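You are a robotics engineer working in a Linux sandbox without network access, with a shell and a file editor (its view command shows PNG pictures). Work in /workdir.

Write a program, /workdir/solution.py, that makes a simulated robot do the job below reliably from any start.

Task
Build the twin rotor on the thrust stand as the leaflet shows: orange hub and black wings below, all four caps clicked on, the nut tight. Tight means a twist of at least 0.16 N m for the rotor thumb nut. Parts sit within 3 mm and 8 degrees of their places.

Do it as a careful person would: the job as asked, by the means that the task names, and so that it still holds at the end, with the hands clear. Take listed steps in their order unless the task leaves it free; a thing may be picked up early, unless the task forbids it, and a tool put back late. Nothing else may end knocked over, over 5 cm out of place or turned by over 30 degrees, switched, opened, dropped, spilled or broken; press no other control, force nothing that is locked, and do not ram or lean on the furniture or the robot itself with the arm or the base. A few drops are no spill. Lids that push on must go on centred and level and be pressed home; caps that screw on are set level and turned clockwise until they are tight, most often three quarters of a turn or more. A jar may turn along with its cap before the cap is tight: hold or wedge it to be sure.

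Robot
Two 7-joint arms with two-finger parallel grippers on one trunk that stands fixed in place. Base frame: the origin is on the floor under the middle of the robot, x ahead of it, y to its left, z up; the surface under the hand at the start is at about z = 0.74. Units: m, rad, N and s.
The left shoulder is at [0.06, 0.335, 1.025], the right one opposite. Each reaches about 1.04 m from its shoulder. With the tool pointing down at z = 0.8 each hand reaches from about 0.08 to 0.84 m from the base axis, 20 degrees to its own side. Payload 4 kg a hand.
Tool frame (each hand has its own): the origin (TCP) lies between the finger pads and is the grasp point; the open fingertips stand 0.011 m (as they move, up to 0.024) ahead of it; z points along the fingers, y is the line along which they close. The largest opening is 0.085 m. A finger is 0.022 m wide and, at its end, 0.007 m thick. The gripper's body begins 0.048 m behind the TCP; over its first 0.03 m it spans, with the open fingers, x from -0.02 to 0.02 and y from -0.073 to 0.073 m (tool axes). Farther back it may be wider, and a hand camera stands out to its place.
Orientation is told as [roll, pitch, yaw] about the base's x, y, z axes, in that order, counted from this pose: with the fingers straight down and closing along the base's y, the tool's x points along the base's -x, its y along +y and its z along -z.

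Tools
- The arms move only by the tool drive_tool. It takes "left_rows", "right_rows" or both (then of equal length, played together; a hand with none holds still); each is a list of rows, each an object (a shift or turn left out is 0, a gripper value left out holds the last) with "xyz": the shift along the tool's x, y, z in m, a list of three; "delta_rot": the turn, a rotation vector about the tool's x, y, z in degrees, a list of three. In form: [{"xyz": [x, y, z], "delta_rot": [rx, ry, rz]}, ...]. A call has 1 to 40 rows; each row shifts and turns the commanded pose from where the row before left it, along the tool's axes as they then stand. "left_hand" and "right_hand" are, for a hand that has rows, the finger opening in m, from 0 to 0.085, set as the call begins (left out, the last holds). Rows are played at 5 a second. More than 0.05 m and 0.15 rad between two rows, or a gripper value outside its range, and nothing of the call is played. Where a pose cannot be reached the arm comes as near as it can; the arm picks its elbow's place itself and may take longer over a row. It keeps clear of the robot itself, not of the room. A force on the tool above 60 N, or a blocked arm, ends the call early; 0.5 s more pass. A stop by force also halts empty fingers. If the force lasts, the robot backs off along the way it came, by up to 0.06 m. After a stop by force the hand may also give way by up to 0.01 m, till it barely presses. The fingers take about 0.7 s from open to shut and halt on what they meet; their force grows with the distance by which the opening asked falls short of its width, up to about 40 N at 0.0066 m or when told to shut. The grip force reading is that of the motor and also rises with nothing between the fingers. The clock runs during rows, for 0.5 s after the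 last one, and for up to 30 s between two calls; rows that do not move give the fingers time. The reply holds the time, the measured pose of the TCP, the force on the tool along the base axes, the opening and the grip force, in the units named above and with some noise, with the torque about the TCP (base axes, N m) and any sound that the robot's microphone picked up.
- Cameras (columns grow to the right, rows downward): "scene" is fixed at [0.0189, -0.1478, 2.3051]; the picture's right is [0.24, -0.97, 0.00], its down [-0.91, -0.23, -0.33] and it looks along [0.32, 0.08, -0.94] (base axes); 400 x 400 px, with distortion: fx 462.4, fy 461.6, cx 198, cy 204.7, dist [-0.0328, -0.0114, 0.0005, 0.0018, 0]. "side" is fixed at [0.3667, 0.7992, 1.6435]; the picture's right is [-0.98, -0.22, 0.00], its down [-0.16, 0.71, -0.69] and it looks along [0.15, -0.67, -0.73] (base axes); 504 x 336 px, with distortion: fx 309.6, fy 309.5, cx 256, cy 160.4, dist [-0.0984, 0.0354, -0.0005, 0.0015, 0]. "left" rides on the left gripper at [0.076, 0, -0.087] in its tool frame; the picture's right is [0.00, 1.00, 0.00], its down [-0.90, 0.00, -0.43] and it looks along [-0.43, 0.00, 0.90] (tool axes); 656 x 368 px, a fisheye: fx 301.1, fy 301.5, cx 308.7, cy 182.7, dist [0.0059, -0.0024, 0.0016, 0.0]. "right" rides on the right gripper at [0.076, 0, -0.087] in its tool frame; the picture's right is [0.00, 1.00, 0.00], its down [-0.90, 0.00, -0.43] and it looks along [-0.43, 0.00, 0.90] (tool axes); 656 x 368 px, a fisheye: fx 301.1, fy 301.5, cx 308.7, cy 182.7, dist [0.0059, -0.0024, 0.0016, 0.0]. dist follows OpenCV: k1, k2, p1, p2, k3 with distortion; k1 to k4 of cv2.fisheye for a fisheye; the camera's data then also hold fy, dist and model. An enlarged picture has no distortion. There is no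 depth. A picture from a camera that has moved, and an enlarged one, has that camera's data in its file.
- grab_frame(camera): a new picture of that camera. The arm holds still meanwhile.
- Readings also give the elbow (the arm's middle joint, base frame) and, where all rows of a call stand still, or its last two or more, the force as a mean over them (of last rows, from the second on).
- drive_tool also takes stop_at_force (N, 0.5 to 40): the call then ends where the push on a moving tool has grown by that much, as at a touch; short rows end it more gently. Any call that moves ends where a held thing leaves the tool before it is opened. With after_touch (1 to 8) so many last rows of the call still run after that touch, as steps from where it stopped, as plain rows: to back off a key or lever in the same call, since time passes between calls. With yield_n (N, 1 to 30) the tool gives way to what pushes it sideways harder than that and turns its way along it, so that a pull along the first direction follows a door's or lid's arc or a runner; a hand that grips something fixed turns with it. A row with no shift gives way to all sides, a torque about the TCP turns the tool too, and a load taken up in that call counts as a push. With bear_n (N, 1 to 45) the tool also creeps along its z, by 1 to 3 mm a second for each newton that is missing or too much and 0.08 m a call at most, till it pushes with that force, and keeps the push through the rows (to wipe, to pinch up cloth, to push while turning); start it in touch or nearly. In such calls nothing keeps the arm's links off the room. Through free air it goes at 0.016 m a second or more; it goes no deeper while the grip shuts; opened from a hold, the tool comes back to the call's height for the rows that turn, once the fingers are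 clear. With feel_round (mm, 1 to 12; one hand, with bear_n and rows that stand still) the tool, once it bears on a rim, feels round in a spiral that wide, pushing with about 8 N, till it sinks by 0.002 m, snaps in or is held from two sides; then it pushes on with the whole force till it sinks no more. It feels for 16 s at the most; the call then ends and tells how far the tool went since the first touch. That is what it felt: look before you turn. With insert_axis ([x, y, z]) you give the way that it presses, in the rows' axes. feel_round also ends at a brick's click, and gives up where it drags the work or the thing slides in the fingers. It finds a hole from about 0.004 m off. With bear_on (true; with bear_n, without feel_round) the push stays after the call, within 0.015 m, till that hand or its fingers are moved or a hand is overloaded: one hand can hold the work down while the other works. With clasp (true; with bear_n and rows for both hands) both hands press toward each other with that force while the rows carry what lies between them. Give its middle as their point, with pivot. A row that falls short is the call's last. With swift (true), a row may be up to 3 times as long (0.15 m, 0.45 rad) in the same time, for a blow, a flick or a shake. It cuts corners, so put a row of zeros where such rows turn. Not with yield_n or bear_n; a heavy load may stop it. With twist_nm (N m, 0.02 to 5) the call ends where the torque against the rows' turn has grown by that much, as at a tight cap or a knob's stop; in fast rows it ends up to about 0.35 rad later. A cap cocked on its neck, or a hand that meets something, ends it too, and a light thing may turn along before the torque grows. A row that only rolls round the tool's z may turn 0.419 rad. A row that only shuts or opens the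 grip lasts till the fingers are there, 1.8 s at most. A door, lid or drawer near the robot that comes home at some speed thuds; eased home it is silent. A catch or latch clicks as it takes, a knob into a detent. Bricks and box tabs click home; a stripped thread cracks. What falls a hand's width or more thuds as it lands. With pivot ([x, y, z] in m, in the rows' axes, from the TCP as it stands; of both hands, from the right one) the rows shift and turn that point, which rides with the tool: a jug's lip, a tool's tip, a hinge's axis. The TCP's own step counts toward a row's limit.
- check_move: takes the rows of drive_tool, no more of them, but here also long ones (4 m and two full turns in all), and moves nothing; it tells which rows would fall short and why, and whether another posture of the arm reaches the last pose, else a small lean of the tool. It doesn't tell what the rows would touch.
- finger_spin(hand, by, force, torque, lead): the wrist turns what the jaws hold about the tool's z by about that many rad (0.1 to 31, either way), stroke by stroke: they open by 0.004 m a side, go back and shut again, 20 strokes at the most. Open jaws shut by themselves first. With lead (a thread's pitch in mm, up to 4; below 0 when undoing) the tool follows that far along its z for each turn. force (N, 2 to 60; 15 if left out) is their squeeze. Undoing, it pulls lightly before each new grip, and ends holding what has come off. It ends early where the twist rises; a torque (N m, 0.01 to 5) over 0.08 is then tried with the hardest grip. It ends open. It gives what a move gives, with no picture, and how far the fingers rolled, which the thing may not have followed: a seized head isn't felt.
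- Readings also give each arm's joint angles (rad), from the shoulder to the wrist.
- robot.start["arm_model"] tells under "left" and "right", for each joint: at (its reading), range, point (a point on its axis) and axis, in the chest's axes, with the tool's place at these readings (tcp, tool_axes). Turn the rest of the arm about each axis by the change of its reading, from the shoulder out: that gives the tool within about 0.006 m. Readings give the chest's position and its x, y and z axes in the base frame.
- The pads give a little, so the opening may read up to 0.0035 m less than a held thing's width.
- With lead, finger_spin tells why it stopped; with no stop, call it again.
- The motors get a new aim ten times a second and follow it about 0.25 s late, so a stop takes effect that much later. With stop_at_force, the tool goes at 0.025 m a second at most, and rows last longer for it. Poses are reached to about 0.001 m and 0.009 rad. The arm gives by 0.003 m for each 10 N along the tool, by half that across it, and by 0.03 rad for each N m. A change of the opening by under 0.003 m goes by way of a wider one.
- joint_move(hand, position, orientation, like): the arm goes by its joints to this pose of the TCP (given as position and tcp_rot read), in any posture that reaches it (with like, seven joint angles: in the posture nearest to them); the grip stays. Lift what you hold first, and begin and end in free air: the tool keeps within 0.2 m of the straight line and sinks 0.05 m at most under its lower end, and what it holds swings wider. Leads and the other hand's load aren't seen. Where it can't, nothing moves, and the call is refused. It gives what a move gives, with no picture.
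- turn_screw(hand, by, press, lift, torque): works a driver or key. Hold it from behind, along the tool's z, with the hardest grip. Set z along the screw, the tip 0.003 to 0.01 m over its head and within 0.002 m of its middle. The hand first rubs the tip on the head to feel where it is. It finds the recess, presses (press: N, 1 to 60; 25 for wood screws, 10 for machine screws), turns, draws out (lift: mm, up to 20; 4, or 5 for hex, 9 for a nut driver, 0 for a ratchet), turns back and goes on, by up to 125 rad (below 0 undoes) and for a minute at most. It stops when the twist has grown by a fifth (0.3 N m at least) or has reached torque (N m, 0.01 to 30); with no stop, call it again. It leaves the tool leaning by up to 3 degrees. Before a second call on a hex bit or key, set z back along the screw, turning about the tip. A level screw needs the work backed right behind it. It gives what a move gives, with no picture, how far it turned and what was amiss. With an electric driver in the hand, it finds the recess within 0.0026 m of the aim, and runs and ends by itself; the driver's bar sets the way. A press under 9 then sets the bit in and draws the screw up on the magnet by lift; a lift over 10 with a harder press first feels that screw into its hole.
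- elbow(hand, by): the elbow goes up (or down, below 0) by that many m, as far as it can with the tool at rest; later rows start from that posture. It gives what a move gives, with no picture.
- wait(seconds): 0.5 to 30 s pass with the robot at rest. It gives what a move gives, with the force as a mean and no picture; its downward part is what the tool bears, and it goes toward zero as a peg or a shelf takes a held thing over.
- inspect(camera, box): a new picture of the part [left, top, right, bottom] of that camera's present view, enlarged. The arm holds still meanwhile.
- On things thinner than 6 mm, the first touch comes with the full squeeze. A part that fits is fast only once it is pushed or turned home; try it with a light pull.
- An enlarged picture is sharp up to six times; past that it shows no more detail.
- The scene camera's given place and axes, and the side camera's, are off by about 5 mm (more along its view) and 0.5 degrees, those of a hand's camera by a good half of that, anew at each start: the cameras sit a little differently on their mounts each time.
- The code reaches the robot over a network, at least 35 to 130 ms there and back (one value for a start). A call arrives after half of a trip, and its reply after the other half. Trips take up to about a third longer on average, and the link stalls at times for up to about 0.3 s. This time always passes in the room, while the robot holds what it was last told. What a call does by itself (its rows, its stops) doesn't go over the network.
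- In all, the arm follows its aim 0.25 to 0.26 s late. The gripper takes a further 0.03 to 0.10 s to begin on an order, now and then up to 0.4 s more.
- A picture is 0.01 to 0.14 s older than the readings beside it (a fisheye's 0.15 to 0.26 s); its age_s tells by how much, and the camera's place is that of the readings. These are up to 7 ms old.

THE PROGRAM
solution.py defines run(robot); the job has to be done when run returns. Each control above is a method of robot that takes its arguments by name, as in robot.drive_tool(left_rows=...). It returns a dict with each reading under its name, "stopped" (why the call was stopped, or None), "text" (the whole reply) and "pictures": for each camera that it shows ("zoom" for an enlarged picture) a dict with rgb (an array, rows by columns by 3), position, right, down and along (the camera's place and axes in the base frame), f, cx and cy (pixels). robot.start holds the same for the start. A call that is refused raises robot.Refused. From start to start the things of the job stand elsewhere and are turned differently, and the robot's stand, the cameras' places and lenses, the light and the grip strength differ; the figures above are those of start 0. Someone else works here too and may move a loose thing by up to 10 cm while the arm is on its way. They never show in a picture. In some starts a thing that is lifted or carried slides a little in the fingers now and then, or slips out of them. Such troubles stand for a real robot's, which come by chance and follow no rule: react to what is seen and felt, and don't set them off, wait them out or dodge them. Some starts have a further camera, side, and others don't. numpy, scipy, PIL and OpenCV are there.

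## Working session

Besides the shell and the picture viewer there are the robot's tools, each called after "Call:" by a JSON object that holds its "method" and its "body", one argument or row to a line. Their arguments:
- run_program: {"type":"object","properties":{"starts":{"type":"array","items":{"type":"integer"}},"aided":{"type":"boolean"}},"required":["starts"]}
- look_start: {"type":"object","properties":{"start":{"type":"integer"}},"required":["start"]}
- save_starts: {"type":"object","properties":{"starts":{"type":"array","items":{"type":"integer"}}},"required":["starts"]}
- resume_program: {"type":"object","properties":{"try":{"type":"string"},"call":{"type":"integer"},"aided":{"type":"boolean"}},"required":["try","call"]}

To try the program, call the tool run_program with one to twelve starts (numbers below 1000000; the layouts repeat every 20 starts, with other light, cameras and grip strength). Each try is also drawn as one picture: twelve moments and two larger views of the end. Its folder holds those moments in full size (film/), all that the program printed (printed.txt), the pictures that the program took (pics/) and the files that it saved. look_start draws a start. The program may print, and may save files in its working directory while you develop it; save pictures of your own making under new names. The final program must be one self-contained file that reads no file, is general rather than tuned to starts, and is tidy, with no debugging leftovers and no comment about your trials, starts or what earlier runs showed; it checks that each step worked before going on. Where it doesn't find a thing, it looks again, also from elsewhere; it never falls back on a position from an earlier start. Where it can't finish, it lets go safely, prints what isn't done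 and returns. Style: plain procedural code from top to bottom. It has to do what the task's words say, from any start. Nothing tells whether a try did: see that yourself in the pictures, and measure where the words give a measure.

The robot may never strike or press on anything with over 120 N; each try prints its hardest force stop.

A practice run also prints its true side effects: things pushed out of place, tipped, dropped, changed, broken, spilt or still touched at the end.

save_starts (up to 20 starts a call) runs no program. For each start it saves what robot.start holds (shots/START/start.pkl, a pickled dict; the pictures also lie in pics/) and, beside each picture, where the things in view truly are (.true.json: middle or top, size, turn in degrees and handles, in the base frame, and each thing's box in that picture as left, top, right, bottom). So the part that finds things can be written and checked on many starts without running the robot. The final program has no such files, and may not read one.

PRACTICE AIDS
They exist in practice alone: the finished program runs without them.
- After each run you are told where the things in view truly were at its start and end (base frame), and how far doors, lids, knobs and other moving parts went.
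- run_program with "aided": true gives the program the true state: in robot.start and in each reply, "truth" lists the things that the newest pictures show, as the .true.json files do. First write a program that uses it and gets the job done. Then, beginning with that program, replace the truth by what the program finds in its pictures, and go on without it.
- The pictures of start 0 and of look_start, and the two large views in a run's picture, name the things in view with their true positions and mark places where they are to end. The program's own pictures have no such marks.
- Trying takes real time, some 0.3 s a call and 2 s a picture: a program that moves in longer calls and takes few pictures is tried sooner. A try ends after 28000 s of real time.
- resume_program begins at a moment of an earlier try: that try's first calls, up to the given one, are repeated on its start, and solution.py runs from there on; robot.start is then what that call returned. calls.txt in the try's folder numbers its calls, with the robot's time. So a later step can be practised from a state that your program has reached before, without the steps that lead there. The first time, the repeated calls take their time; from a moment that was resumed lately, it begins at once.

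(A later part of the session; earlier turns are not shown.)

View /workdir/runs/038_start60/film.png

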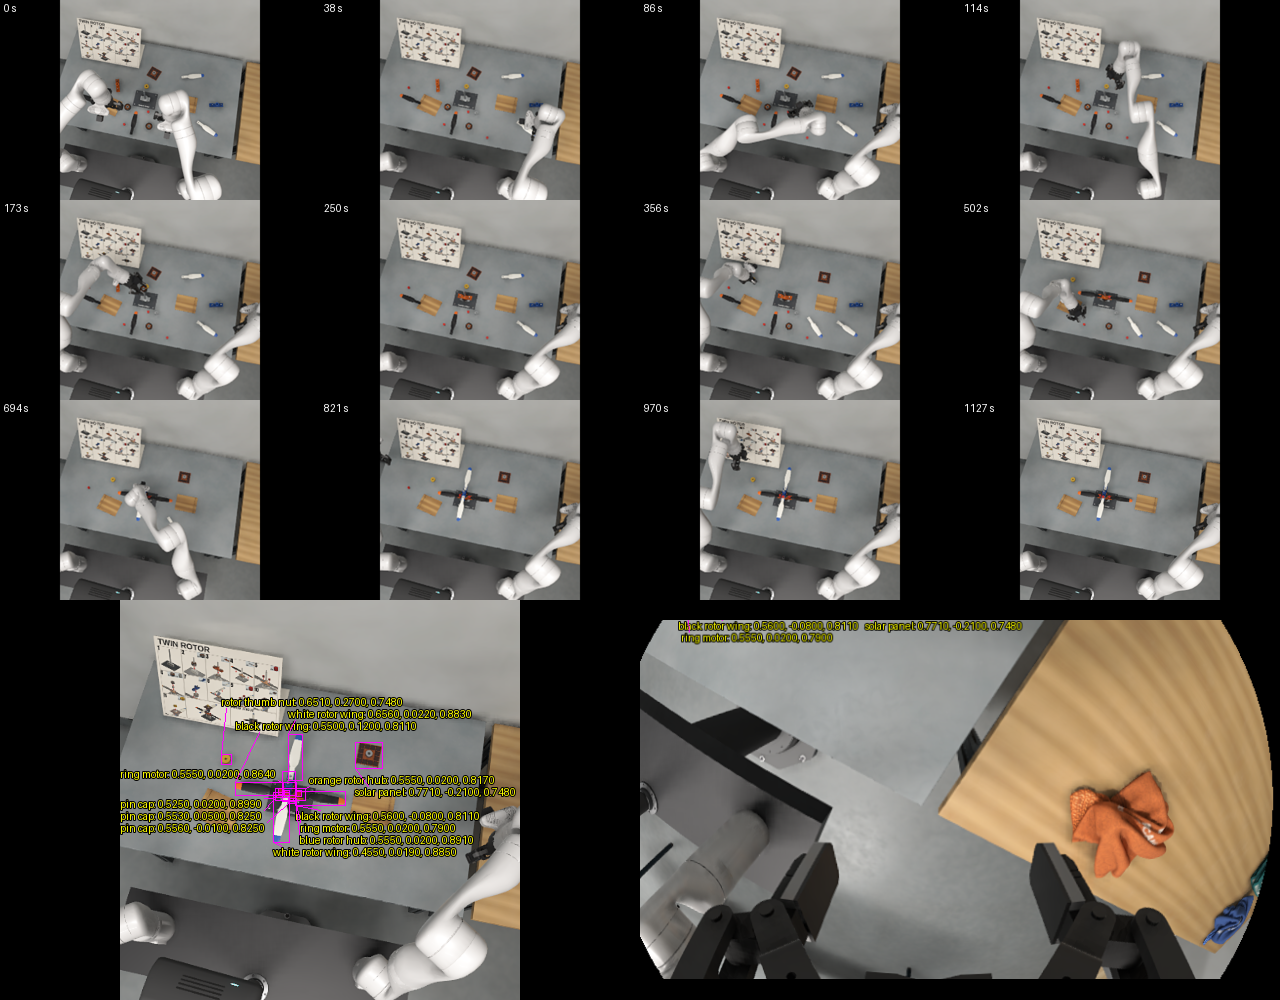

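View /workdir/runs/038_start68/film.png

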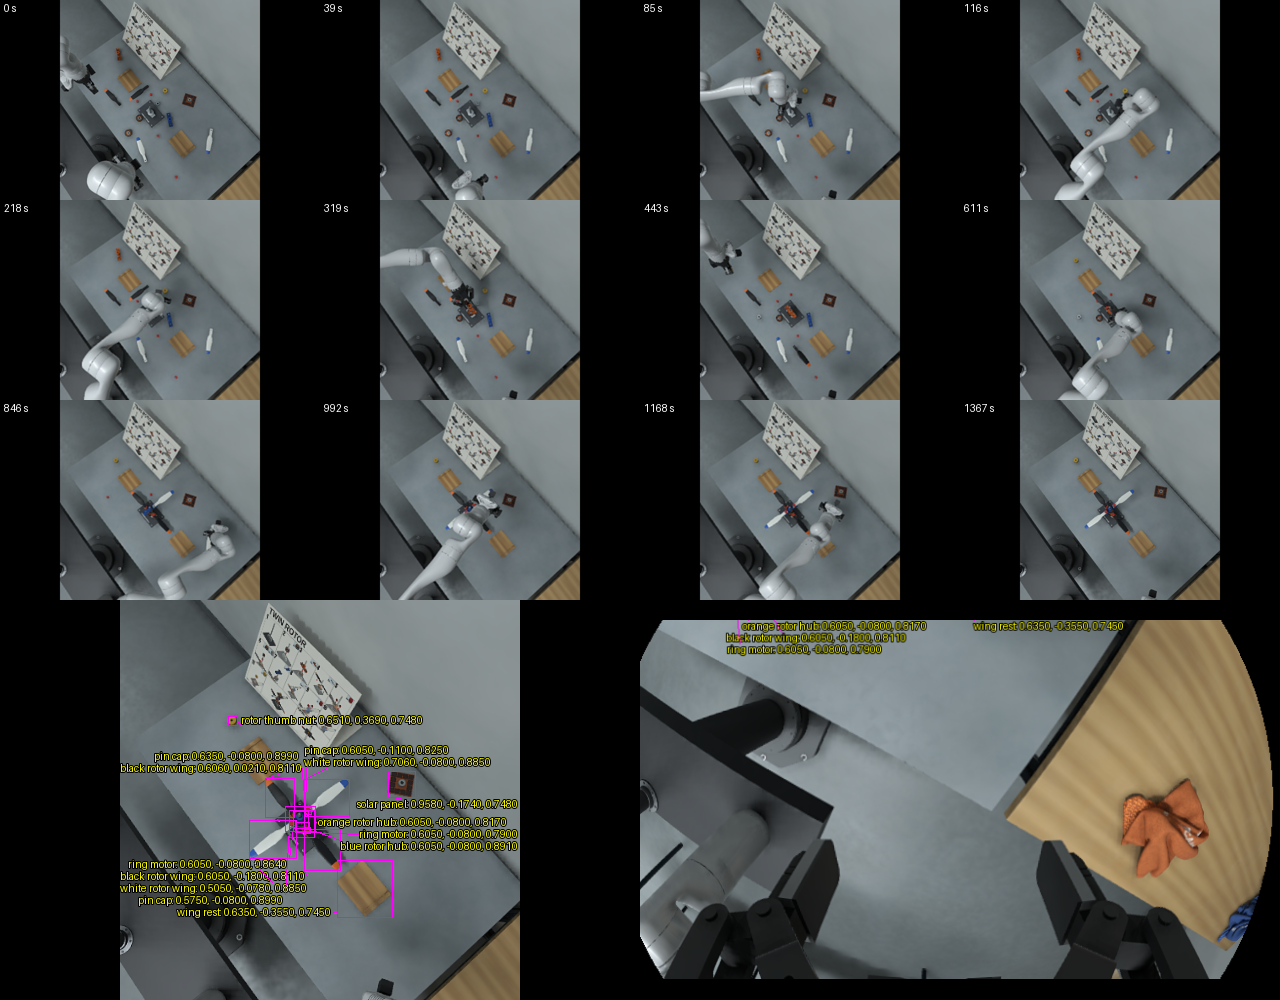

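```bash
cd /workdir && wc -l src/*.py && cat src/j_work.py
```

```text
    91 src/a_head.py
   166 src/b_shapes.py
   134 src/c_arms.py
   152 src/d_fit.py
   226 src/e_find.py
   110 src/e_pose.py
   226 src/f_reach.py
    88 src/g_calibrate.py
   335 src/h_plan.py
   216 src/i_stock.py
   590 src/j_work.py
  2334 total


# ---------------------------------------------------------------- picking up

def ending_in(path, tool):
    """A path shifted and turned from its viewpoint on, so that it ends in a tool frame."""
    return np.vstack([path[:2], path[2:] + tool_pose(tool, path[-1, 5]) - path[-1]])


def grips_it(hand, part):
    return -3.5 * MM < arms[hand]["width"] - width_of(part) < 1.5 * MM


def check_grip(hand):
    if not grips_it(hand, arms[hand]["load"]["part"]):
        raise Setback(f"the fingers are {arms[hand]['width'] / MM:.1f} mm apart")


def look_closely(robot, plan):
    """Goes to the viewpoint of a part and measures where it lies; a wing is seen twice."""
    hand, part, path = plan["hand"], plan["part"], plan["fetch"]
    kind, pictures = part["kind"], []
    if "wing" in kind:
        set_out(robot, hand, path, 2, opening=0.085)
        pictures.append(portrait(robot, hand, kind, part["place"]))
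    set_out(robot, hand, path, 3, opening=plan["opening"], first=2 * len(pictures))
    pictures.append(portrait(robot, hand, kind, part["place"]))
    model, screens, fits = SHAPES[kind], screens_near(part), []
    guesses, sigma = [part["place"]], [1, 1, 0.3, 0, 0, 2]
    if not tip_of(part):
        shifts = part["place"] @ grid((8, 2), (8, 2), 0, 0, 0, 0)
        guesses += list(best_places(model, shifts, pictures, 2 * MM, screens))
        sigma = looseness(kind)
    for guess in guesses:
        level = frame(*guess[:3, 3], yaw=heading(guess))
        place, _ = fit(model, guess, pictures, sigma, screens, pivot=level,
                       spans=(4, 2.5, 1.5, 1, 0.6, 0.6))
        fits.append(fit(model, place, pictures[-1:], [0.5, 0.5, 0.1, 0, 0, 0], screens, pivot=level,
                        spans=(1.2, 0.6, 0.6)))
    place, share = max(fits, key=lambda result: result[1])
    detail("   seen", fmt(place), np.round([s for _, s in fits], 2), "moved", fmt(inverse(part["place"]) @ place))  # dev
    if share < 0.6 or gap(place, part["place"]) > 0.008:
        world["things"] = without(part, world["things"])
        raise Setback("it isn't where it was")
    part["place"] = unrolled(place) if "wing" in kind else place


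def pick_up(robot, plan):
    """Picks a part up; the arm's load then tells its frame in the tool's."""
    hand, part = plan["hand"], plan["part"]
    arm = arms[hand]
    look_closely(robot, plan)
    path = ending_in(plan["fetch"], part["place"] @ plan["grasp"])
    keep_way(hand, path)
    world["things"] = without(part, world["things"])
    travel(robot, hand, np.vstack([between(path[2:4], 0.005), between(path[3:], 0.003)]),
           rest=1, stop_at_force=7)
    drive(robot, hand, [], rest=3, opening=0.0)
    detail("   shut", "%.1f" % (arm["width"] * 1000), arm["force"], DEV["reply"][hand + "_grip_force"], fmt(inverse(tool_frame(path[-1])) @ arm["tool"]))  # dev
    if not grips_it(hand, part):
        drive(robot, hand, [], rest=3, opening=plan["opening"])
        raise Setback("the fingers didn't get it")
    held = inverse(arm["tool"]) @ part["place"] @ plan["picked"]
    if "wing" in part["kind"]:
        held = unrolled(held, np.array([0.0, 1.0, 0.0]))
    held[1, 3] = 0.0
    arm["load"] = {"part": part, "held": held}
    withdraw(robot, hand)
    check_grip(hand)


# ---------------------------------------------------------------- measuring before a part goes on

def outline_shift(model, first, second, picture, screens):
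    """How far the edges of a shape in a picture are apart for two frames of it."""
    points, normals = visible_edges(model, second, picture, screens)
    shifts = pixels(picture, carried(second, points)) - pixels(picture, carried(first, points))
    return np.sqrt(np.mean((shifts * normals).sum(1) ** 2)) * pixel_size(picture, second)


def measure_held(picture, load):
    """Measures a part in the fingers; tells whether it has slid there."""
    kind, tool = load["part"]["kind"], picture["tool"]
    model, expected = SHAPES[kind], tool @ load["held"]
    screens = screens_of(thing for thing in world["things"] if thing.get("mounted"))
    twist = 3 if PERIOD[kind] else 0
    if PERIOD[kind] and "wing" not in kind:
        expected = best_places(model, expected @ grid(0, 0, 0, 0, 0, (15, 1.5)), [picture], MM)[0]
    across = heading(tool @ frame(yaw=np.pi / 2))
    pads = frame(*(tool @ [0, 0, 0.012, 1])[:3], yaw=across - np.pi / 2)
    place, share = fit(model, expected, [picture], [0.25, 0.3, 0.25, 0.2, 0.2, twist], screens,
                       pivot=pads, spans=(1.5, 1, 0.6, 0.5))
    slides = pads @ grid((9, 1.5), 0, (9, 1.5), 0, (15, 3), 0) @ inverse(pads) @ expected
    fits = [fit(model, guess, [picture], [2, 0.3, 4, 0.5, 6, twist], screens, prior=expected,
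                pivot=pads, spans=(1.5, 1, 0.6, 0.5, 0.5, 0.5))
            for guess in [place, *best_places(model, slides, [picture], 1.5 * MM, screens, 3)]]
    slid, slid_share = max(
        fits, key=lambda result: result[1] - 10 * np.linalg.norm((result[0] - place)[:, 3]))
    detail("   held", fmt(inverse(tool @ load["held"]) @ place), "%.2f" % share, "slid", fmt(inverse(tool @ load["held"]) @ slid), "%.2f" % slid_share, "shift %.2f" % (1000 * outline_shift(model, place, slid, picture, screens)))  # dev
    if max(share, slid_share) < 0.4:
        raise Setback("it doesn't show in the fingers as it should")
    has_slid = (slid_share > share + 0.15
                and outline_shift(model, place, slid, picture, screens) > 0.55 * MM)
    load["held"] = inverse(picture["reading"]) @ (slid if has_slid else place)
    return has_slid


def measure_hub(picture, hub, screens=()):
    """Measures how far a hub, or the panel, has turned on the shaft."""
    model, screens = SHAPES[hub["kind"]], screens_near(hub) + list(screens)
    place = hub["place"].copy()
    place[:2, 3] = world["stand"][:2, 3]
    place = best_places(model, place @ grid(0, 0, 0, 0, 0, (18, 1.5)), [picture], MM, screens)[0]
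    place, share = fit(model, place, [picture], [0.3, 0.3, 0.05, 0, 0, 2], screens,
                       spans=(1.5, 1, 0.6, 0.5))
    detail("   hub", fmt(inverse(world["stand"]) @ place), "%.2f" % share, "%.0f" % evidence(model, place, [picture], screens))  # dev
    turn = abs(wrap(heading(place) - heading(hub["place"])))
    if share > 0.55 and evidence(model, place, [picture], screens) > 5 + turn / DEG:
        turn_hub(hub, place)


# ---------------------------------------------------------------- putting on and putting down

# Sideways shifts (mm) with which a part is tried again where it doesn't go on.
NUDGES = [(0, 0), (0, 0), (0.9, 0), (-0.9, 0), (0, 0.9), (0, -0.9), (2, 0), (-2, 0)]
# How far above its seat the nut comes to rest on the thread, and the thread's pitch (mm).
THREAD, PITCH = 8 * MM, 1.25
# The opening of fingers astride a blade, and the angle that they swing before they touch it.
ASTRIDE, PLAY = 31 * MM, 1.4 * DEG


def load_frame(hand):
    return arms[hand]["tool"] @ arms[hand]["load"]["held"]


def height_over(hand, seat):
    return load_frame(hand)[2, 3] - seat[2, 3]


def pose_over(hand, seat, height):
    """The tool's pose that has its load at a height over a seat."""
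    return shifted(tool_pose(seat @ inverse(arms[hand]["load"]["held"]), arms[hand]["aim"][5]),
                   dz=height)


def lower(robot, hand, seat, stages, force):
    """Lowers the load through stages of (height over its seat, step) till it meets a force."""
    poses = [arms[hand]["aim"]]
    for height, step in stages:
        goal = pose_over(hand, seat, height)
        if goal[2] < poses[-1][2]:
            poses += list(between([poses[-1], goal], step)[1:])
    reply = drive(robot, hand, poses[1:], rest=1, stop_at_force=force)
    detail("   lower to %.1f:" % (stages[-1][0] * 1000), fmt(inverse(seat) @ load_frame(hand)), arms[hand]["force"], "STOP" if reply["stopped"] else "", sounds(reply))  # dev
    return reply


def slide_on(robot, hand, seat, rim):
    """Slides the load down its shaft or pin, slowly past each edge; returns the last reply.

    Returns None if the load sticks on the way, or if it meets no seat.
    """
    narrow = rim - 0.022 if rim > 0.03 else rim - 0.004
    stages = [(rim + 0.002, 0.002), (narrow, 0.0012), (0.004, 0.005 if rim > 0.03 else 0.002),
              (-0.003, 0.0015)]
    for count, (x, y) in enumerate(NUDGES):
        nudged = seat @ frame(x * MM, y * MM)
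        if count:
            travel(robot, hand, [pose_over(hand, nudged, height_over(hand, seat) + 0.004)], rest=1)
        reply = lower(robot, hand, nudged, stages, 10)
        check_grip(hand)
        bears = reply["stopped"] or arms[hand]["force"][2] > 1.5
        if height_over(hand, seat) < -0.0025 and not bears:
            break
        if height_over(hand, seat) < min(0.005, rim / 2):
            return reply
    return None


def bring_path(hand, goal, seat):
    """The path on which the load, as it is held, comes to a seat, and what that takes."""
    load = arms[hand]["load"]
    part, held = load["part"], load["held"][None]
    paths = place_paths(hand, seat @ inverse(held), goal)
    cost = path_costs(hand, paths, part["kind"], held, width_of(part) + 0.008, world["things"],
                      slack=0.0015)
    return paths[0], cost[0]


def line_up(robot, plan):
    """Measures the load, and the hub that it goes on, and brings it plumb above its seat."""
    hand, goal = plan["hand"], plan["goal"]
    kind, load, base = goal["kind"], arms[hand]["load"], named(goal["base"], world["things"])
    check_grip(hand)
    if world["popped"]:
        raise Setback("a cap was heard to pop up")
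    if "hub" in goal["base"]:
        picture = snap(robot, hand, (load_frame(hand) + base["place"])[:3, 3] / 2, 0.07)
        has_slid = measure_held(picture, load)
        measure_hub(picture, base, [(SHAPES[kind]["solids"], load_frame(hand))])
    else:
        has_slid = measure_held(portrait(robot, hand, kind, load_frame(hand)), load)
    seat = base["place"] @ goal["local"] @ plan["placed"]
    if has_slid and np.isinf(bring_path(hand, goal, seat)[1]):
        raise Setback("it has slid too far in the fingers")
    plan["bring"] = ending_in(plan["bring"], frame(z=0.002) @ seat @ inverse(load["held"]))
    keep_way(hand, plan["bring"])
    travel(robot, hand, plan["bring"][2:4], rest=1, step=0.012)


def take_up_again(robot, hand, seat):
    """Follows a part that has left the fingers over its seat, and grips it there."""
    opening = width_of(arms[hand]["load"]["part"]) + 0.008
    drive(robot, hand, [], rest=3, opening=opening)
    reply = lower(robot, hand, seat, [(0.001, 0.004)], 7)
    drive(robot, hand, [], rest=3, opening=opening if reply["stopped"] else 0.0)
    check_grip(hand)
    return reply


def thread_on(robot, plan):
    """Brings the load down its shaft or pin as far as it slides; returns the last reply."""
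    hand, goal = plan["hand"], plan["goal"]
    base, short = named(goal["base"], world["things"]), THREAD * (goal["kind"] == "nut")
    landing = goal["local"] @ plan["placed"] @ frame(z=short)
    try:
        set_out(robot, hand, plan["bring"], 3)
        for _ in range(2):
            line_up(robot, plan)
            if reply := slide_on(robot, hand, base["place"] @ landing, goal["rim"] - short):
                return reply
            travel(robot, hand, plan["bring"][3:1:-1], rest=3, step=0.012)
    except Setback:
        if grips_it(hand, plan["part"]) or gap(load_frame(hand), base["place"] @ landing) > 0.004:
            raise
        return take_up_again(robot, hand, base["place"] @ landing)
    raise Setback("it doesn't go on")


def click_on(robot, hand, seat, reply):
    """Presses a cap until it snaps onto its pin."""
    for force in (20, 35):
        if "snap" not in reply["text"]:
            reply = lower(robot, hand, seat, [(-0.0006 * force, 0.001)], force)
    if "snap" not in reply["text"] and height_over(hand, seat) > 0.0005:
        raise Setback("it doesn't click on")


def spin(robot, hand, by):
    """Turns the nut; returns how far the fingers rolled and whether it then bore the full twist."""
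    arm = arms[hand]
    wrist = arm["joints"][6]
    lead = np.sign(by) * PITCH
    reply = note(robot.finger_spin(hand=hand, by=by, force=15, torque=0.3, lead=lead))
    restart_aim(hand, arm["aim"][5] + SIDE[hand] * (wrist - arm["joints"][6]))
    detail("   spin", fmt(load_frame(hand)), arm["force"], arm["width"], reply["stopped"], [k for k in reply if not re.match("left|right|chest", k)], "\n      " + extra(reply))  # dev
    return abs(reply["fingers rolled"]), "rose to the torque asked for" in reply["text"]


def screw_on(robot, hand):
    """Spins the nut down until it is tight and turns no more; backs it off if it binds early."""
    start, turned = arms[hand]["aim"], 0.0
    for _ in range(10):
        rolled, bears = spin(robot, hand, 31)
        turned += rolled
        if bears and rolled < 0.2:
            if turned / (2 * np.pi) * PITCH * MM > THREAD / 2:
                travel(robot, hand, [start], rest=1)
                return True
            turned -= spin(robot, hand, -turned - 2)[0]
    return False


def off_square(hub_kind, angle):
    return wrap(angle - heading(named(hub_kind, finished_rotor())["place"]), np.pi)


def askew(hub):
    """By what angle a hub is turned from its place."""
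    return off_square(hub["kind"], heading(hub["place"]))


def swing(wing):
    """By what angle about the shaft the middle of a wing is off its place."""
    x, y, _ = centre_of(wing["kind"], wing["place"]) - world["stand"][:3, 3]
    return off_square(wing["base"], np.arctan2(y, x))


def nudge_paths(wing, turn, opening):
    """Costs, hands and paths that come down astride a wing and swing it round the shaft."""
    level = frame(*wing["place"][:3, 3], yaw=heading(wing["place"]))
    swung = about_shaft(np.linspace(0, turn + np.sign(turn) * PLAY, 5))
    others, options = apart_from(named(wing["base"], world["things"])), []
    for hand in HANDS:
        for camera in ("low", "high"):
            tools = swung @ level @ grip_frame(ASTRIDE, 0, 0, 0.14, -0.008, camera)
            arc = tool_pose(tools, wound(hand, tools[2])[5])
            above = shifted(arc[0], dz=0.04)
            path = np.vstack([ready(hand, above), aloft(hand, above), above, arc])
            swept = tool_frame(along_paths(path[None], 4))
            cost = strain(hand, path[None]) + hand_crowding(swept, opening, others)
            options.append((cost[0], hand, path))
    return sorted(options, key=lambda option: option[0])


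def straighten(robot, hub, tolerance):
    """Nudges a rotor to its place, by its worse wing if it can; tells whether it moved it.

    The fingers come down wide open, as a touch on the blade would lever its cap off.
    """
    wings, wide = sorted(riders(hub)[:2], key=lambda wing: -abs(swing(wing))), 0.06
    if not wings or abs(swing(wings[0])) < tolerance:
        return False
    mean = np.angle(sum(np.exp(2j * swing(wing)) for wing in wings)) / 2
    for wing, turn in zip(wings, (-swing(wings[0]), -mean)):
        for cost, hand, path in nudge_paths(wing, turn, wide) if abs(turn) > tolerance / 2 else []:
            if cost < 5 and in_reach(robot, hand, path):
                log("   straighten", hub["kind"], "%.1f" % (turn / DEG), hand, "%.1f" % cost, path[3].round(3))  # dev
                set_out(robot, hand, path[:4], 3, opening=wide)
                travel(robot, hand, path[3:4], rest=1, step=0.005, stop_at_force=3)
                drive(robot, hand, [], rest=2, opening=ASTRIDE)
                drive(robot, hand, path[4:], rest=3, step=0.002, stop_at_force=5)
                drive(robot, hand, [], rest=3, opening=wide)
                drive(robot, hand, [shifted(arms[hand]["aim"], dz=0.04)], step=0.012)
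                arms[hand]["way"] = []
                turn_hub(hub, hub["place"] @ frame(yaw=turn))
                park(robot, hand)
                return True
    return False


def square_hub(robot, hand, hub, local):
    """Turns a hub back to its place by the part that has just gone on its pin."""
    turn = -askew(hub)
    if 3 * DEG < abs(turn) < 15 * DEG:
        turn_hub(hub, hub["place"] @ frame(yaw=turn))
        seat = hub["place"] @ local
        drive(robot, hand, [pose_over(hand, seat, height_over(hand, seat))], rest=2, step=0.002)
        detail("   squared by %.1f" % (turn / DEG))  # dev


def let_go(robot, hand, place, **marks):
    """Takes the push off the load, opens the fingers and notes where the part now is."""
    arm = arms[hand]
    part = arm["load"]["part"]
    if arm["force"][2] > 3:
        drive(robot, hand, [shifted(arm["aim"], dz=arm["tool"][2, 3] - arm["aim"][2])], rest=1)
    if arm["width"] < width_of(part) + 0.004:
        drive(robot, hand, [], rest=3, opening=width_of(part) + 0.008)
    part.update(place=place, **marks)
    world["things"].append(part)
    arm["load"] = None


def shows_in_place(robot, hand, part):
    """Whether a picture shows a part on its seat; it also tells how it or its hub is turned."""
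    kind = part["kind"]
    picture = snap(robot, hand, part["place"][:3, 3] + [0, 0, 0.01], 0.07)
    if "hub" in part["base"]:
        measure_hub(picture, named(part["base"], world["things"]))
    elif PERIOD[kind]:
        measure_hub(picture, part)
    sigma = [0.5, 0.5, 3, 0, 3 * ("wing" in kind), 3 * (PERIOD[kind] > 0)]
    place, share = fit(SHAPES[kind], part["place"], [picture], sigma, screens_near(part))
    detail("   after", fmt(inverse(part["place"]) @ place), "%.2f" % share)  # dev
    return share > 0.4 and abs(place[2, 3] - part["place"][2, 3]) < 0.003


def check_seated(robot, hand, part, viewpoint):
    """Looks at a part that has been put on, and from high above if that leaves a doubt."""
    rise = shifted(arms[hand]["aim"], dz=viewpoint[2] - arms[hand]["aim"][2])
    travel(robot, hand, [rise, viewpoint], rest=3, step=0.012)
    if shows_in_place(robot, hand, part):
        return
    withdraw(robot, hand)
    point = carried(part["place"], np.array([[0, 0, 0.01]]))[0]
    for pose in view_poses(hand, point, 0.3, 0.0, SIDE[hand] * np.array([100, 190, 250]) * DEG):
        drive(robot, hand, [pose], rest=3, opening=0.085)
        if shows_in_place(robot, hand, part):
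            return
    world["things"] = without(part, world["things"])
    raise Setback("it doesn't show in its place")


def square_panel(robot, hand, panel, grip, viewpoint):
    """Grips the panel again and turns it back, if it has spun on the shaft as it was let go."""
    for _ in range(3):
        turn = wrap(heading(world["stand"]) - heading(panel["place"]), PERIOD["panel"])
        if abs(turn) < 4 * DEG or apart(viewpoint, arms[hand]["tool"]) > 0.01:
            return
        log("   square panel by %.1f" % (turn / DEG))  # dev
        turned = tool_pose(about_shaft(turn) @ tool_frame(grip), grip[5])
        travel(robot, hand, [grip], rest=1, step=0.005, stop_at_force=7)
        drive(robot, hand, [], rest=3, opening=0.0)
        drive(robot, hand, [shifted(grip, dz=0.002), shifted(turned, dz=0.002), turned], rest=2)
        drive(robot, hand, [], rest=3, opening=WIDTH["panel"] + 0.008)
        turn_hub(panel, panel["place"] @ frame(yaw=turn))
        check_seated(robot, hand, panel, viewpoint)


def put_on(robot, plan):
    """Puts the load on its shaft or pin, makes it fast and checks that it sits there."""
    hand, goal = plan["hand"], plan["goal"]
    kind, base = goal["kind"], named(goal["base"], world["things"])
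    local = goal["local"] @ plan["placed"]
    reply = thread_on(robot, plan)
    if kind == "cap":
        click_on(robot, hand, base["place"] @ local, reply)
    if kind == "nut" and not screw_on(robot, hand):
        print("Not done: the nut doesn't come tight")
    if "hub" in goal["base"]:
        square_hub(robot, hand, base, local)
    let_go(robot, hand, base["place"] @ local, mounted=True, base=goal["base"])
    path = plan["bring"]
    viewpoint = path[2] if "hub" in goal["base"] else shifted(path[4], dz=0.035)
    check_seated(robot, hand, plan["part"], viewpoint)
    if kind == "panel":
        square_panel(robot, hand, plan["part"], path[4], viewpoint)


def press_again(robot, cap):
    """Grips a cap on its pin and presses it home once more."""
    hub, others = named(cap["base"], world["things"]), without(cap, world["things"])
    goal, options = {"base": cap["base"], "rim": PIN_TOP - HUB_FLOOR - ROOT_HEIGHT}, []
    holds = (likenesses("cap") @ grips(cap, True)[2][:, None]).reshape(-1, 4, 4)
    for hand in HANDS:
        paths = place_paths(hand, cap["place"] @ holds, goal)
        costs = path_costs(hand, paths, "cap", inverse(holds), WIDTH["cap"] + 0.008, others)
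        options += zip(costs + lean(holds @ FINGERS_DOWN), [hand] * len(holds), paths, holds)
    for cost, hand, path, hold in sorted(options, key=lambda option: option[0])[:6]:
        if np.isfinite(cost) and in_reach(robot, hand, path):
            log("   press again", fmt(cap["place"]), hand, "%.1f" % cost)  # dev
            set_out(robot, hand, path, 3, opening=0.05)
            measure_hub(portrait(robot, hand, hub["kind"], hub["place"]), hub)
            path = ending_in(path, frame(z=0.002) @ cap["place"] @ hold)
            set_out(robot, hand, path, 4, first=2, step=0.012)
            world["things"], arms[hand]["load"] = others, {"part": cap, "held": inverse(hold)}
            try:
                click_on(robot, hand, cap["place"], take_up_again(robot, hand, cap["place"]))
            finally:
                let_go(robot, hand, cap["place"])
            park(robot, hand)
            return
    print(f"Not checked: a cap on the {hub['kind']} is out of reach")


def secure_caps(robot):
    """Presses all caps home if one has been heard to pop up; tells whether that was so."""
    if not world["popped"]:
        return False
    for cap in [thing for thing in world["things"] if thing["kind"] == "cap" and "base" in thing]:
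        press_again(robot, cap)
    world["popped"] = False
    return True


def lay_flat(robot, hand):
    """Lowers the root of a wing that stands on its tip; it swivels between the loosened fingers."""
    arm, shares = arms[hand], np.linspace(0, 1, 25)[1:]
    tip, pads = load_frame(hand) @ frame(0.15, 0, 0.006), np.array([[0.014, 0, 0.003]])
    wings = tip @ frame(pitch=shares * (7 * DEG - lean(tip))) @ inverse(tip) @ load_frame(hand)
    poses = np.tile(arm["aim"], (len(shares), 1))
    poses[:, 3:5] *= 1 - shares[:, None]
    poses[:, :3] += (carried(wings, pads)
                     - carried(tool_frame(poses) @ arm["load"]["held"], pads))[:, 0]
    reply = drive(robot, hand, poses, rest=1, opening=arm["width"] - 0.002, stop_at_force=8)
    detail("   laid flat", arm["force"], arm["width"], DEV["reply"][hand + "_grip_force"], extra(reply))  # dev
    arm["load"]["held"] = inverse(arm["tool"]) @ wings[-1]
    arm["way"] = between([shifted(arm["aim"], dz=0.15), arm["aim"]], 0.012)


def put_down(robot, hand, seat, path):
    """Sets the load down on the table."""
    set_out(robot, hand, path, 3)
    lower(robot, hand, seat, [(0.008, 0.004), (-0.008, 0.0015)], 4)
    check_grip(hand)
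    if "wing" in arms[hand]["load"]["part"]["kind"] and 30 * DEG < lean(seat) < 60 * DEG:
        lay_flat(robot, hand)
    let_go(robot, hand, load_frame(hand))


def unload(robot, hand):
    """Sets down what a hand still holds after a setback, the way it lay before."""
    arm = arms[hand]
    if not arm["load"] or not grips_it(hand, arm["load"]["part"]):
        arm["load"] = None
        return
    kind, tip = arm["load"]["part"]["kind"], tip_of(arm["load"]["part"])
    for spot in free_seats(arm["load"]["part"], tip):
        goal = table_goal(kind, spot, tip)
        for seat in spot @ likenesses(kind)[::1 if PERIOD[kind] else 3] @ goal["landing"]:
            path, cost = bring_path(hand, goal, seat)
            if cost < 3 and in_reach(robot, hand, path):
                put_down(robot, hand, seat, path)
                return


# ---------------------------------------------------------------- the job

def choose_plan(robot, failures):
    """The easiest way to go on that the arms can follow; ways that have failed count as harder.

    Where there is none, the parts are forgotten, so that the next look examines them closely.
    """
    options = next_plans(steps_done())
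    options.sort(key=lambda plan: plan["cost"] + 0.6 * failures.count((plan["hand"], plan["grip"])))
    for plan in options[:12]:
        if all(in_reach(robot, plan["hand"], plan[path]) for path in ("fetch", "bring")):
            return plan
        detail("   not in reach", describe(plan), DEV["check"])  # dev
    for part in loose(still_wanted()[0], world["things"]):
        world["things"] = without(part, world["things"])
    raise Setback("no way to it is found")


def clear_hands(robot):
    """Draws both hands back, empties and parks them."""
    for hand in HANDS:
        withdraw(robot, hand)
        unload(robot, hand)
        park(robot, hand)


def look_round(robot):
    """Takes stock with the hands clear, and straightens the rotors: finely once both are built."""
    tolerance = (8 if "cap" in still_wanted() else 1.2) * DEG
    clear_hands(robot)
    take_stock(robot)
    for _ in range(6):
        if not (secure_caps(robot) or any(straighten(robot, hub, tolerance) for hub in hubs_on())):
            break
        take_stock(robot)


def carry_out(robot, plan):
    hand, goal, part = plan["hand"], plan["goal"], plan["part"]
    was_tipped = tip_of(part)
    pick_up(robot, plan)
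    if goal["base"] == "table":
        put_down(robot, hand, goal["seat"] @ plan["placed"], plan["bring"])
    else:
        put_on(robot, plan)
    park(robot, hand)
    if was_tipped and not examine(robot, part):
        raise Setback("it doesn't lie where it was put")


def do_step(robot, look_first):
    """Puts on the next part, looking round again after each setback; tells whether it is on."""
    index, failures, plan = steps_done(), [], None
    look_first = look_first or world["popped"] or STEPS[index][0] == "panel"
    for _ in range(24):
        try:
            plan = None
            if look_first:
                look_round(robot)
            look_first = False
            plan = choose_plan(robot, failures)
            log(plan["goal"]["kind"], describe(plan))  # dev
            carry_out(robot, plan)
        except (Setback, robot.Refused) as setback:
            print(f"{STEPS[index][0]}: {setback}")
            log("   SETBACK", setback)  # dev
            failures.append(plan and (plan["hand"], plan["grip"]))
            look_first = True
        if steps_done() > index or failures.count(None) > 2:
            break
    return steps_done() > index, look_first


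def build(robot, look_first=True):
    worked = True
    while worked and steps_done() < len(STEPS):
        checkpoint(steps_done())  # dev
        worked, look_first = do_step(robot, look_first)
    for _ in range(3):
        try:
            clear_hands(robot)
            break
        except (Setback, robot.Refused) as setback:
            print(f"clearing the hands: {setback}")
    if world["popped"]:
        print("Not done: a cap may have come loose")
    if steps_done() < len(STEPS):
        print("Not done:", ", ".join(kind for kind, _, _ in STEPS[steps_done():]))


def run(robot):
    wake(robot)
    build(robot)
```

```bash
cd /workdir && awk '$2>740 && $2<840' runs/038_start60/calls.txt | tr '\n' ';' ; echo; ls runs/038_start60/pics | tail -150 | tr '\n' ' ' | sed 's/[0-9a-z_]*\.json//g'; ls runs/038_start60/film
```

```text
292 741.2 s drive_tool;293 741.3 s inspect;294 743.6 s drive_tool;295 746.4 s drive_tool;296 747.1 s check_move;297 747.2 s check_move;298 753.4 s drive_tool;299 753.5 s inspect;300 758.0 s drive_tool;301 759.8 s drive_tool;302 765.3 s drive_tool;303 767.4 s drive_tool;304 768.9 s drive_tool;305 772.3 s drive_tool;306 772.4 s inspect;307 774.6 s drive_tool;308 774.8 s inspect;309 777.2 s drive_tool;310 777.3 s inspect;311 779.6 s drive_tool;312 779.7 s inspect;313 782.7 s drive_tool;314 782.8 s inspect;315 787.8 s drive_tool;316 787.9 s inspect;317 790.9 s drive_tool;318 793.5 s drive_tool;319 793.6 s inspect;320 795.9 s drive_tool;321 796.0 s inspect;322 798.4 s drive_tool;323 798.5 s inspect;324 800.8 s drive_tool;325 800.9 s inspect;326 803.9 s drive_tool;327 804.0 s inspect;328 809.1 s drive_tool;329 809.2 s inspect;330 812.8 s drive_tool;331 820.9 s drive_tool;332 821.0 s inspect;333 823.9 s drive_tool;334 824.0 s inspect;335 827.4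 s drive_tool;336 827.5 s inspect;337 829.7 s drive_tool;338 829.8 s inspect;339 832.0 s drive_tool;340 832.1 s inspect;341 836.2 s drive_tool;342 838.8 s drive_tool;343 838.9 s inspect;
 320_zoom.png  326_zoom.png  328_zoom.png  333_zoom.png  340_zoom.png  346_zoom.png  354_zoom.png  356_zoom.png  358_zoom.png  360_zoom.png  362_zoom.png  364_zoom.png  367_zoom.png  369_zoom.png  371_zoom.png  373_zoom.png  375_zoom.png  377_zoom.png  381_zoom.png  383_zoom.png  385_zoom.png  387_zoom.png  389_zoom.png  392_zoom.png  394_zoom.png  396_zoom.png  398_zoom.png  400_zoom.png  407_zoom.png  412_zoom.png  419_zoom.png  425_zoom.png  427_zoom.png  430_zoom.png  432_zoom.png  434_zoom.png  436_zoom.png  439_zoom.png  441_zoom.png  443_zoom.png  445_zoom.png  447_zoom.png  449_zoom.png  452_zoom.png  454_zoom.png  457_zoom.png  459_zoom.png  461_zoom.png  465_zoom.png  467_zoom.png  469_zoom.png  471_zoom.png  473_zoom.png  480_zoom.png  482_zoom.png  484_zoom.png  486_zoom.png  488_zoom.png  490_zoom.png  493_zoom.png  495_zoom.png  497_zoom.png  499_zoom.png  501_zoom.png  503_zoom.png  506_zoom.png  509_zoom.png  511_zoom.png  513_zoom.png  515_zoom.png  519_zoom.png  521_zoom.png  523_zoom.png  525_zoom.png  527_zoom.png 00_0s.png
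01_38s.png
02_86s.png
03_114s.png
04_173s.png
05_250s.png
06_356s.png
07_502s.png
08_694s.png
09_821s.png
10_970s.png
11_1127s.png
```

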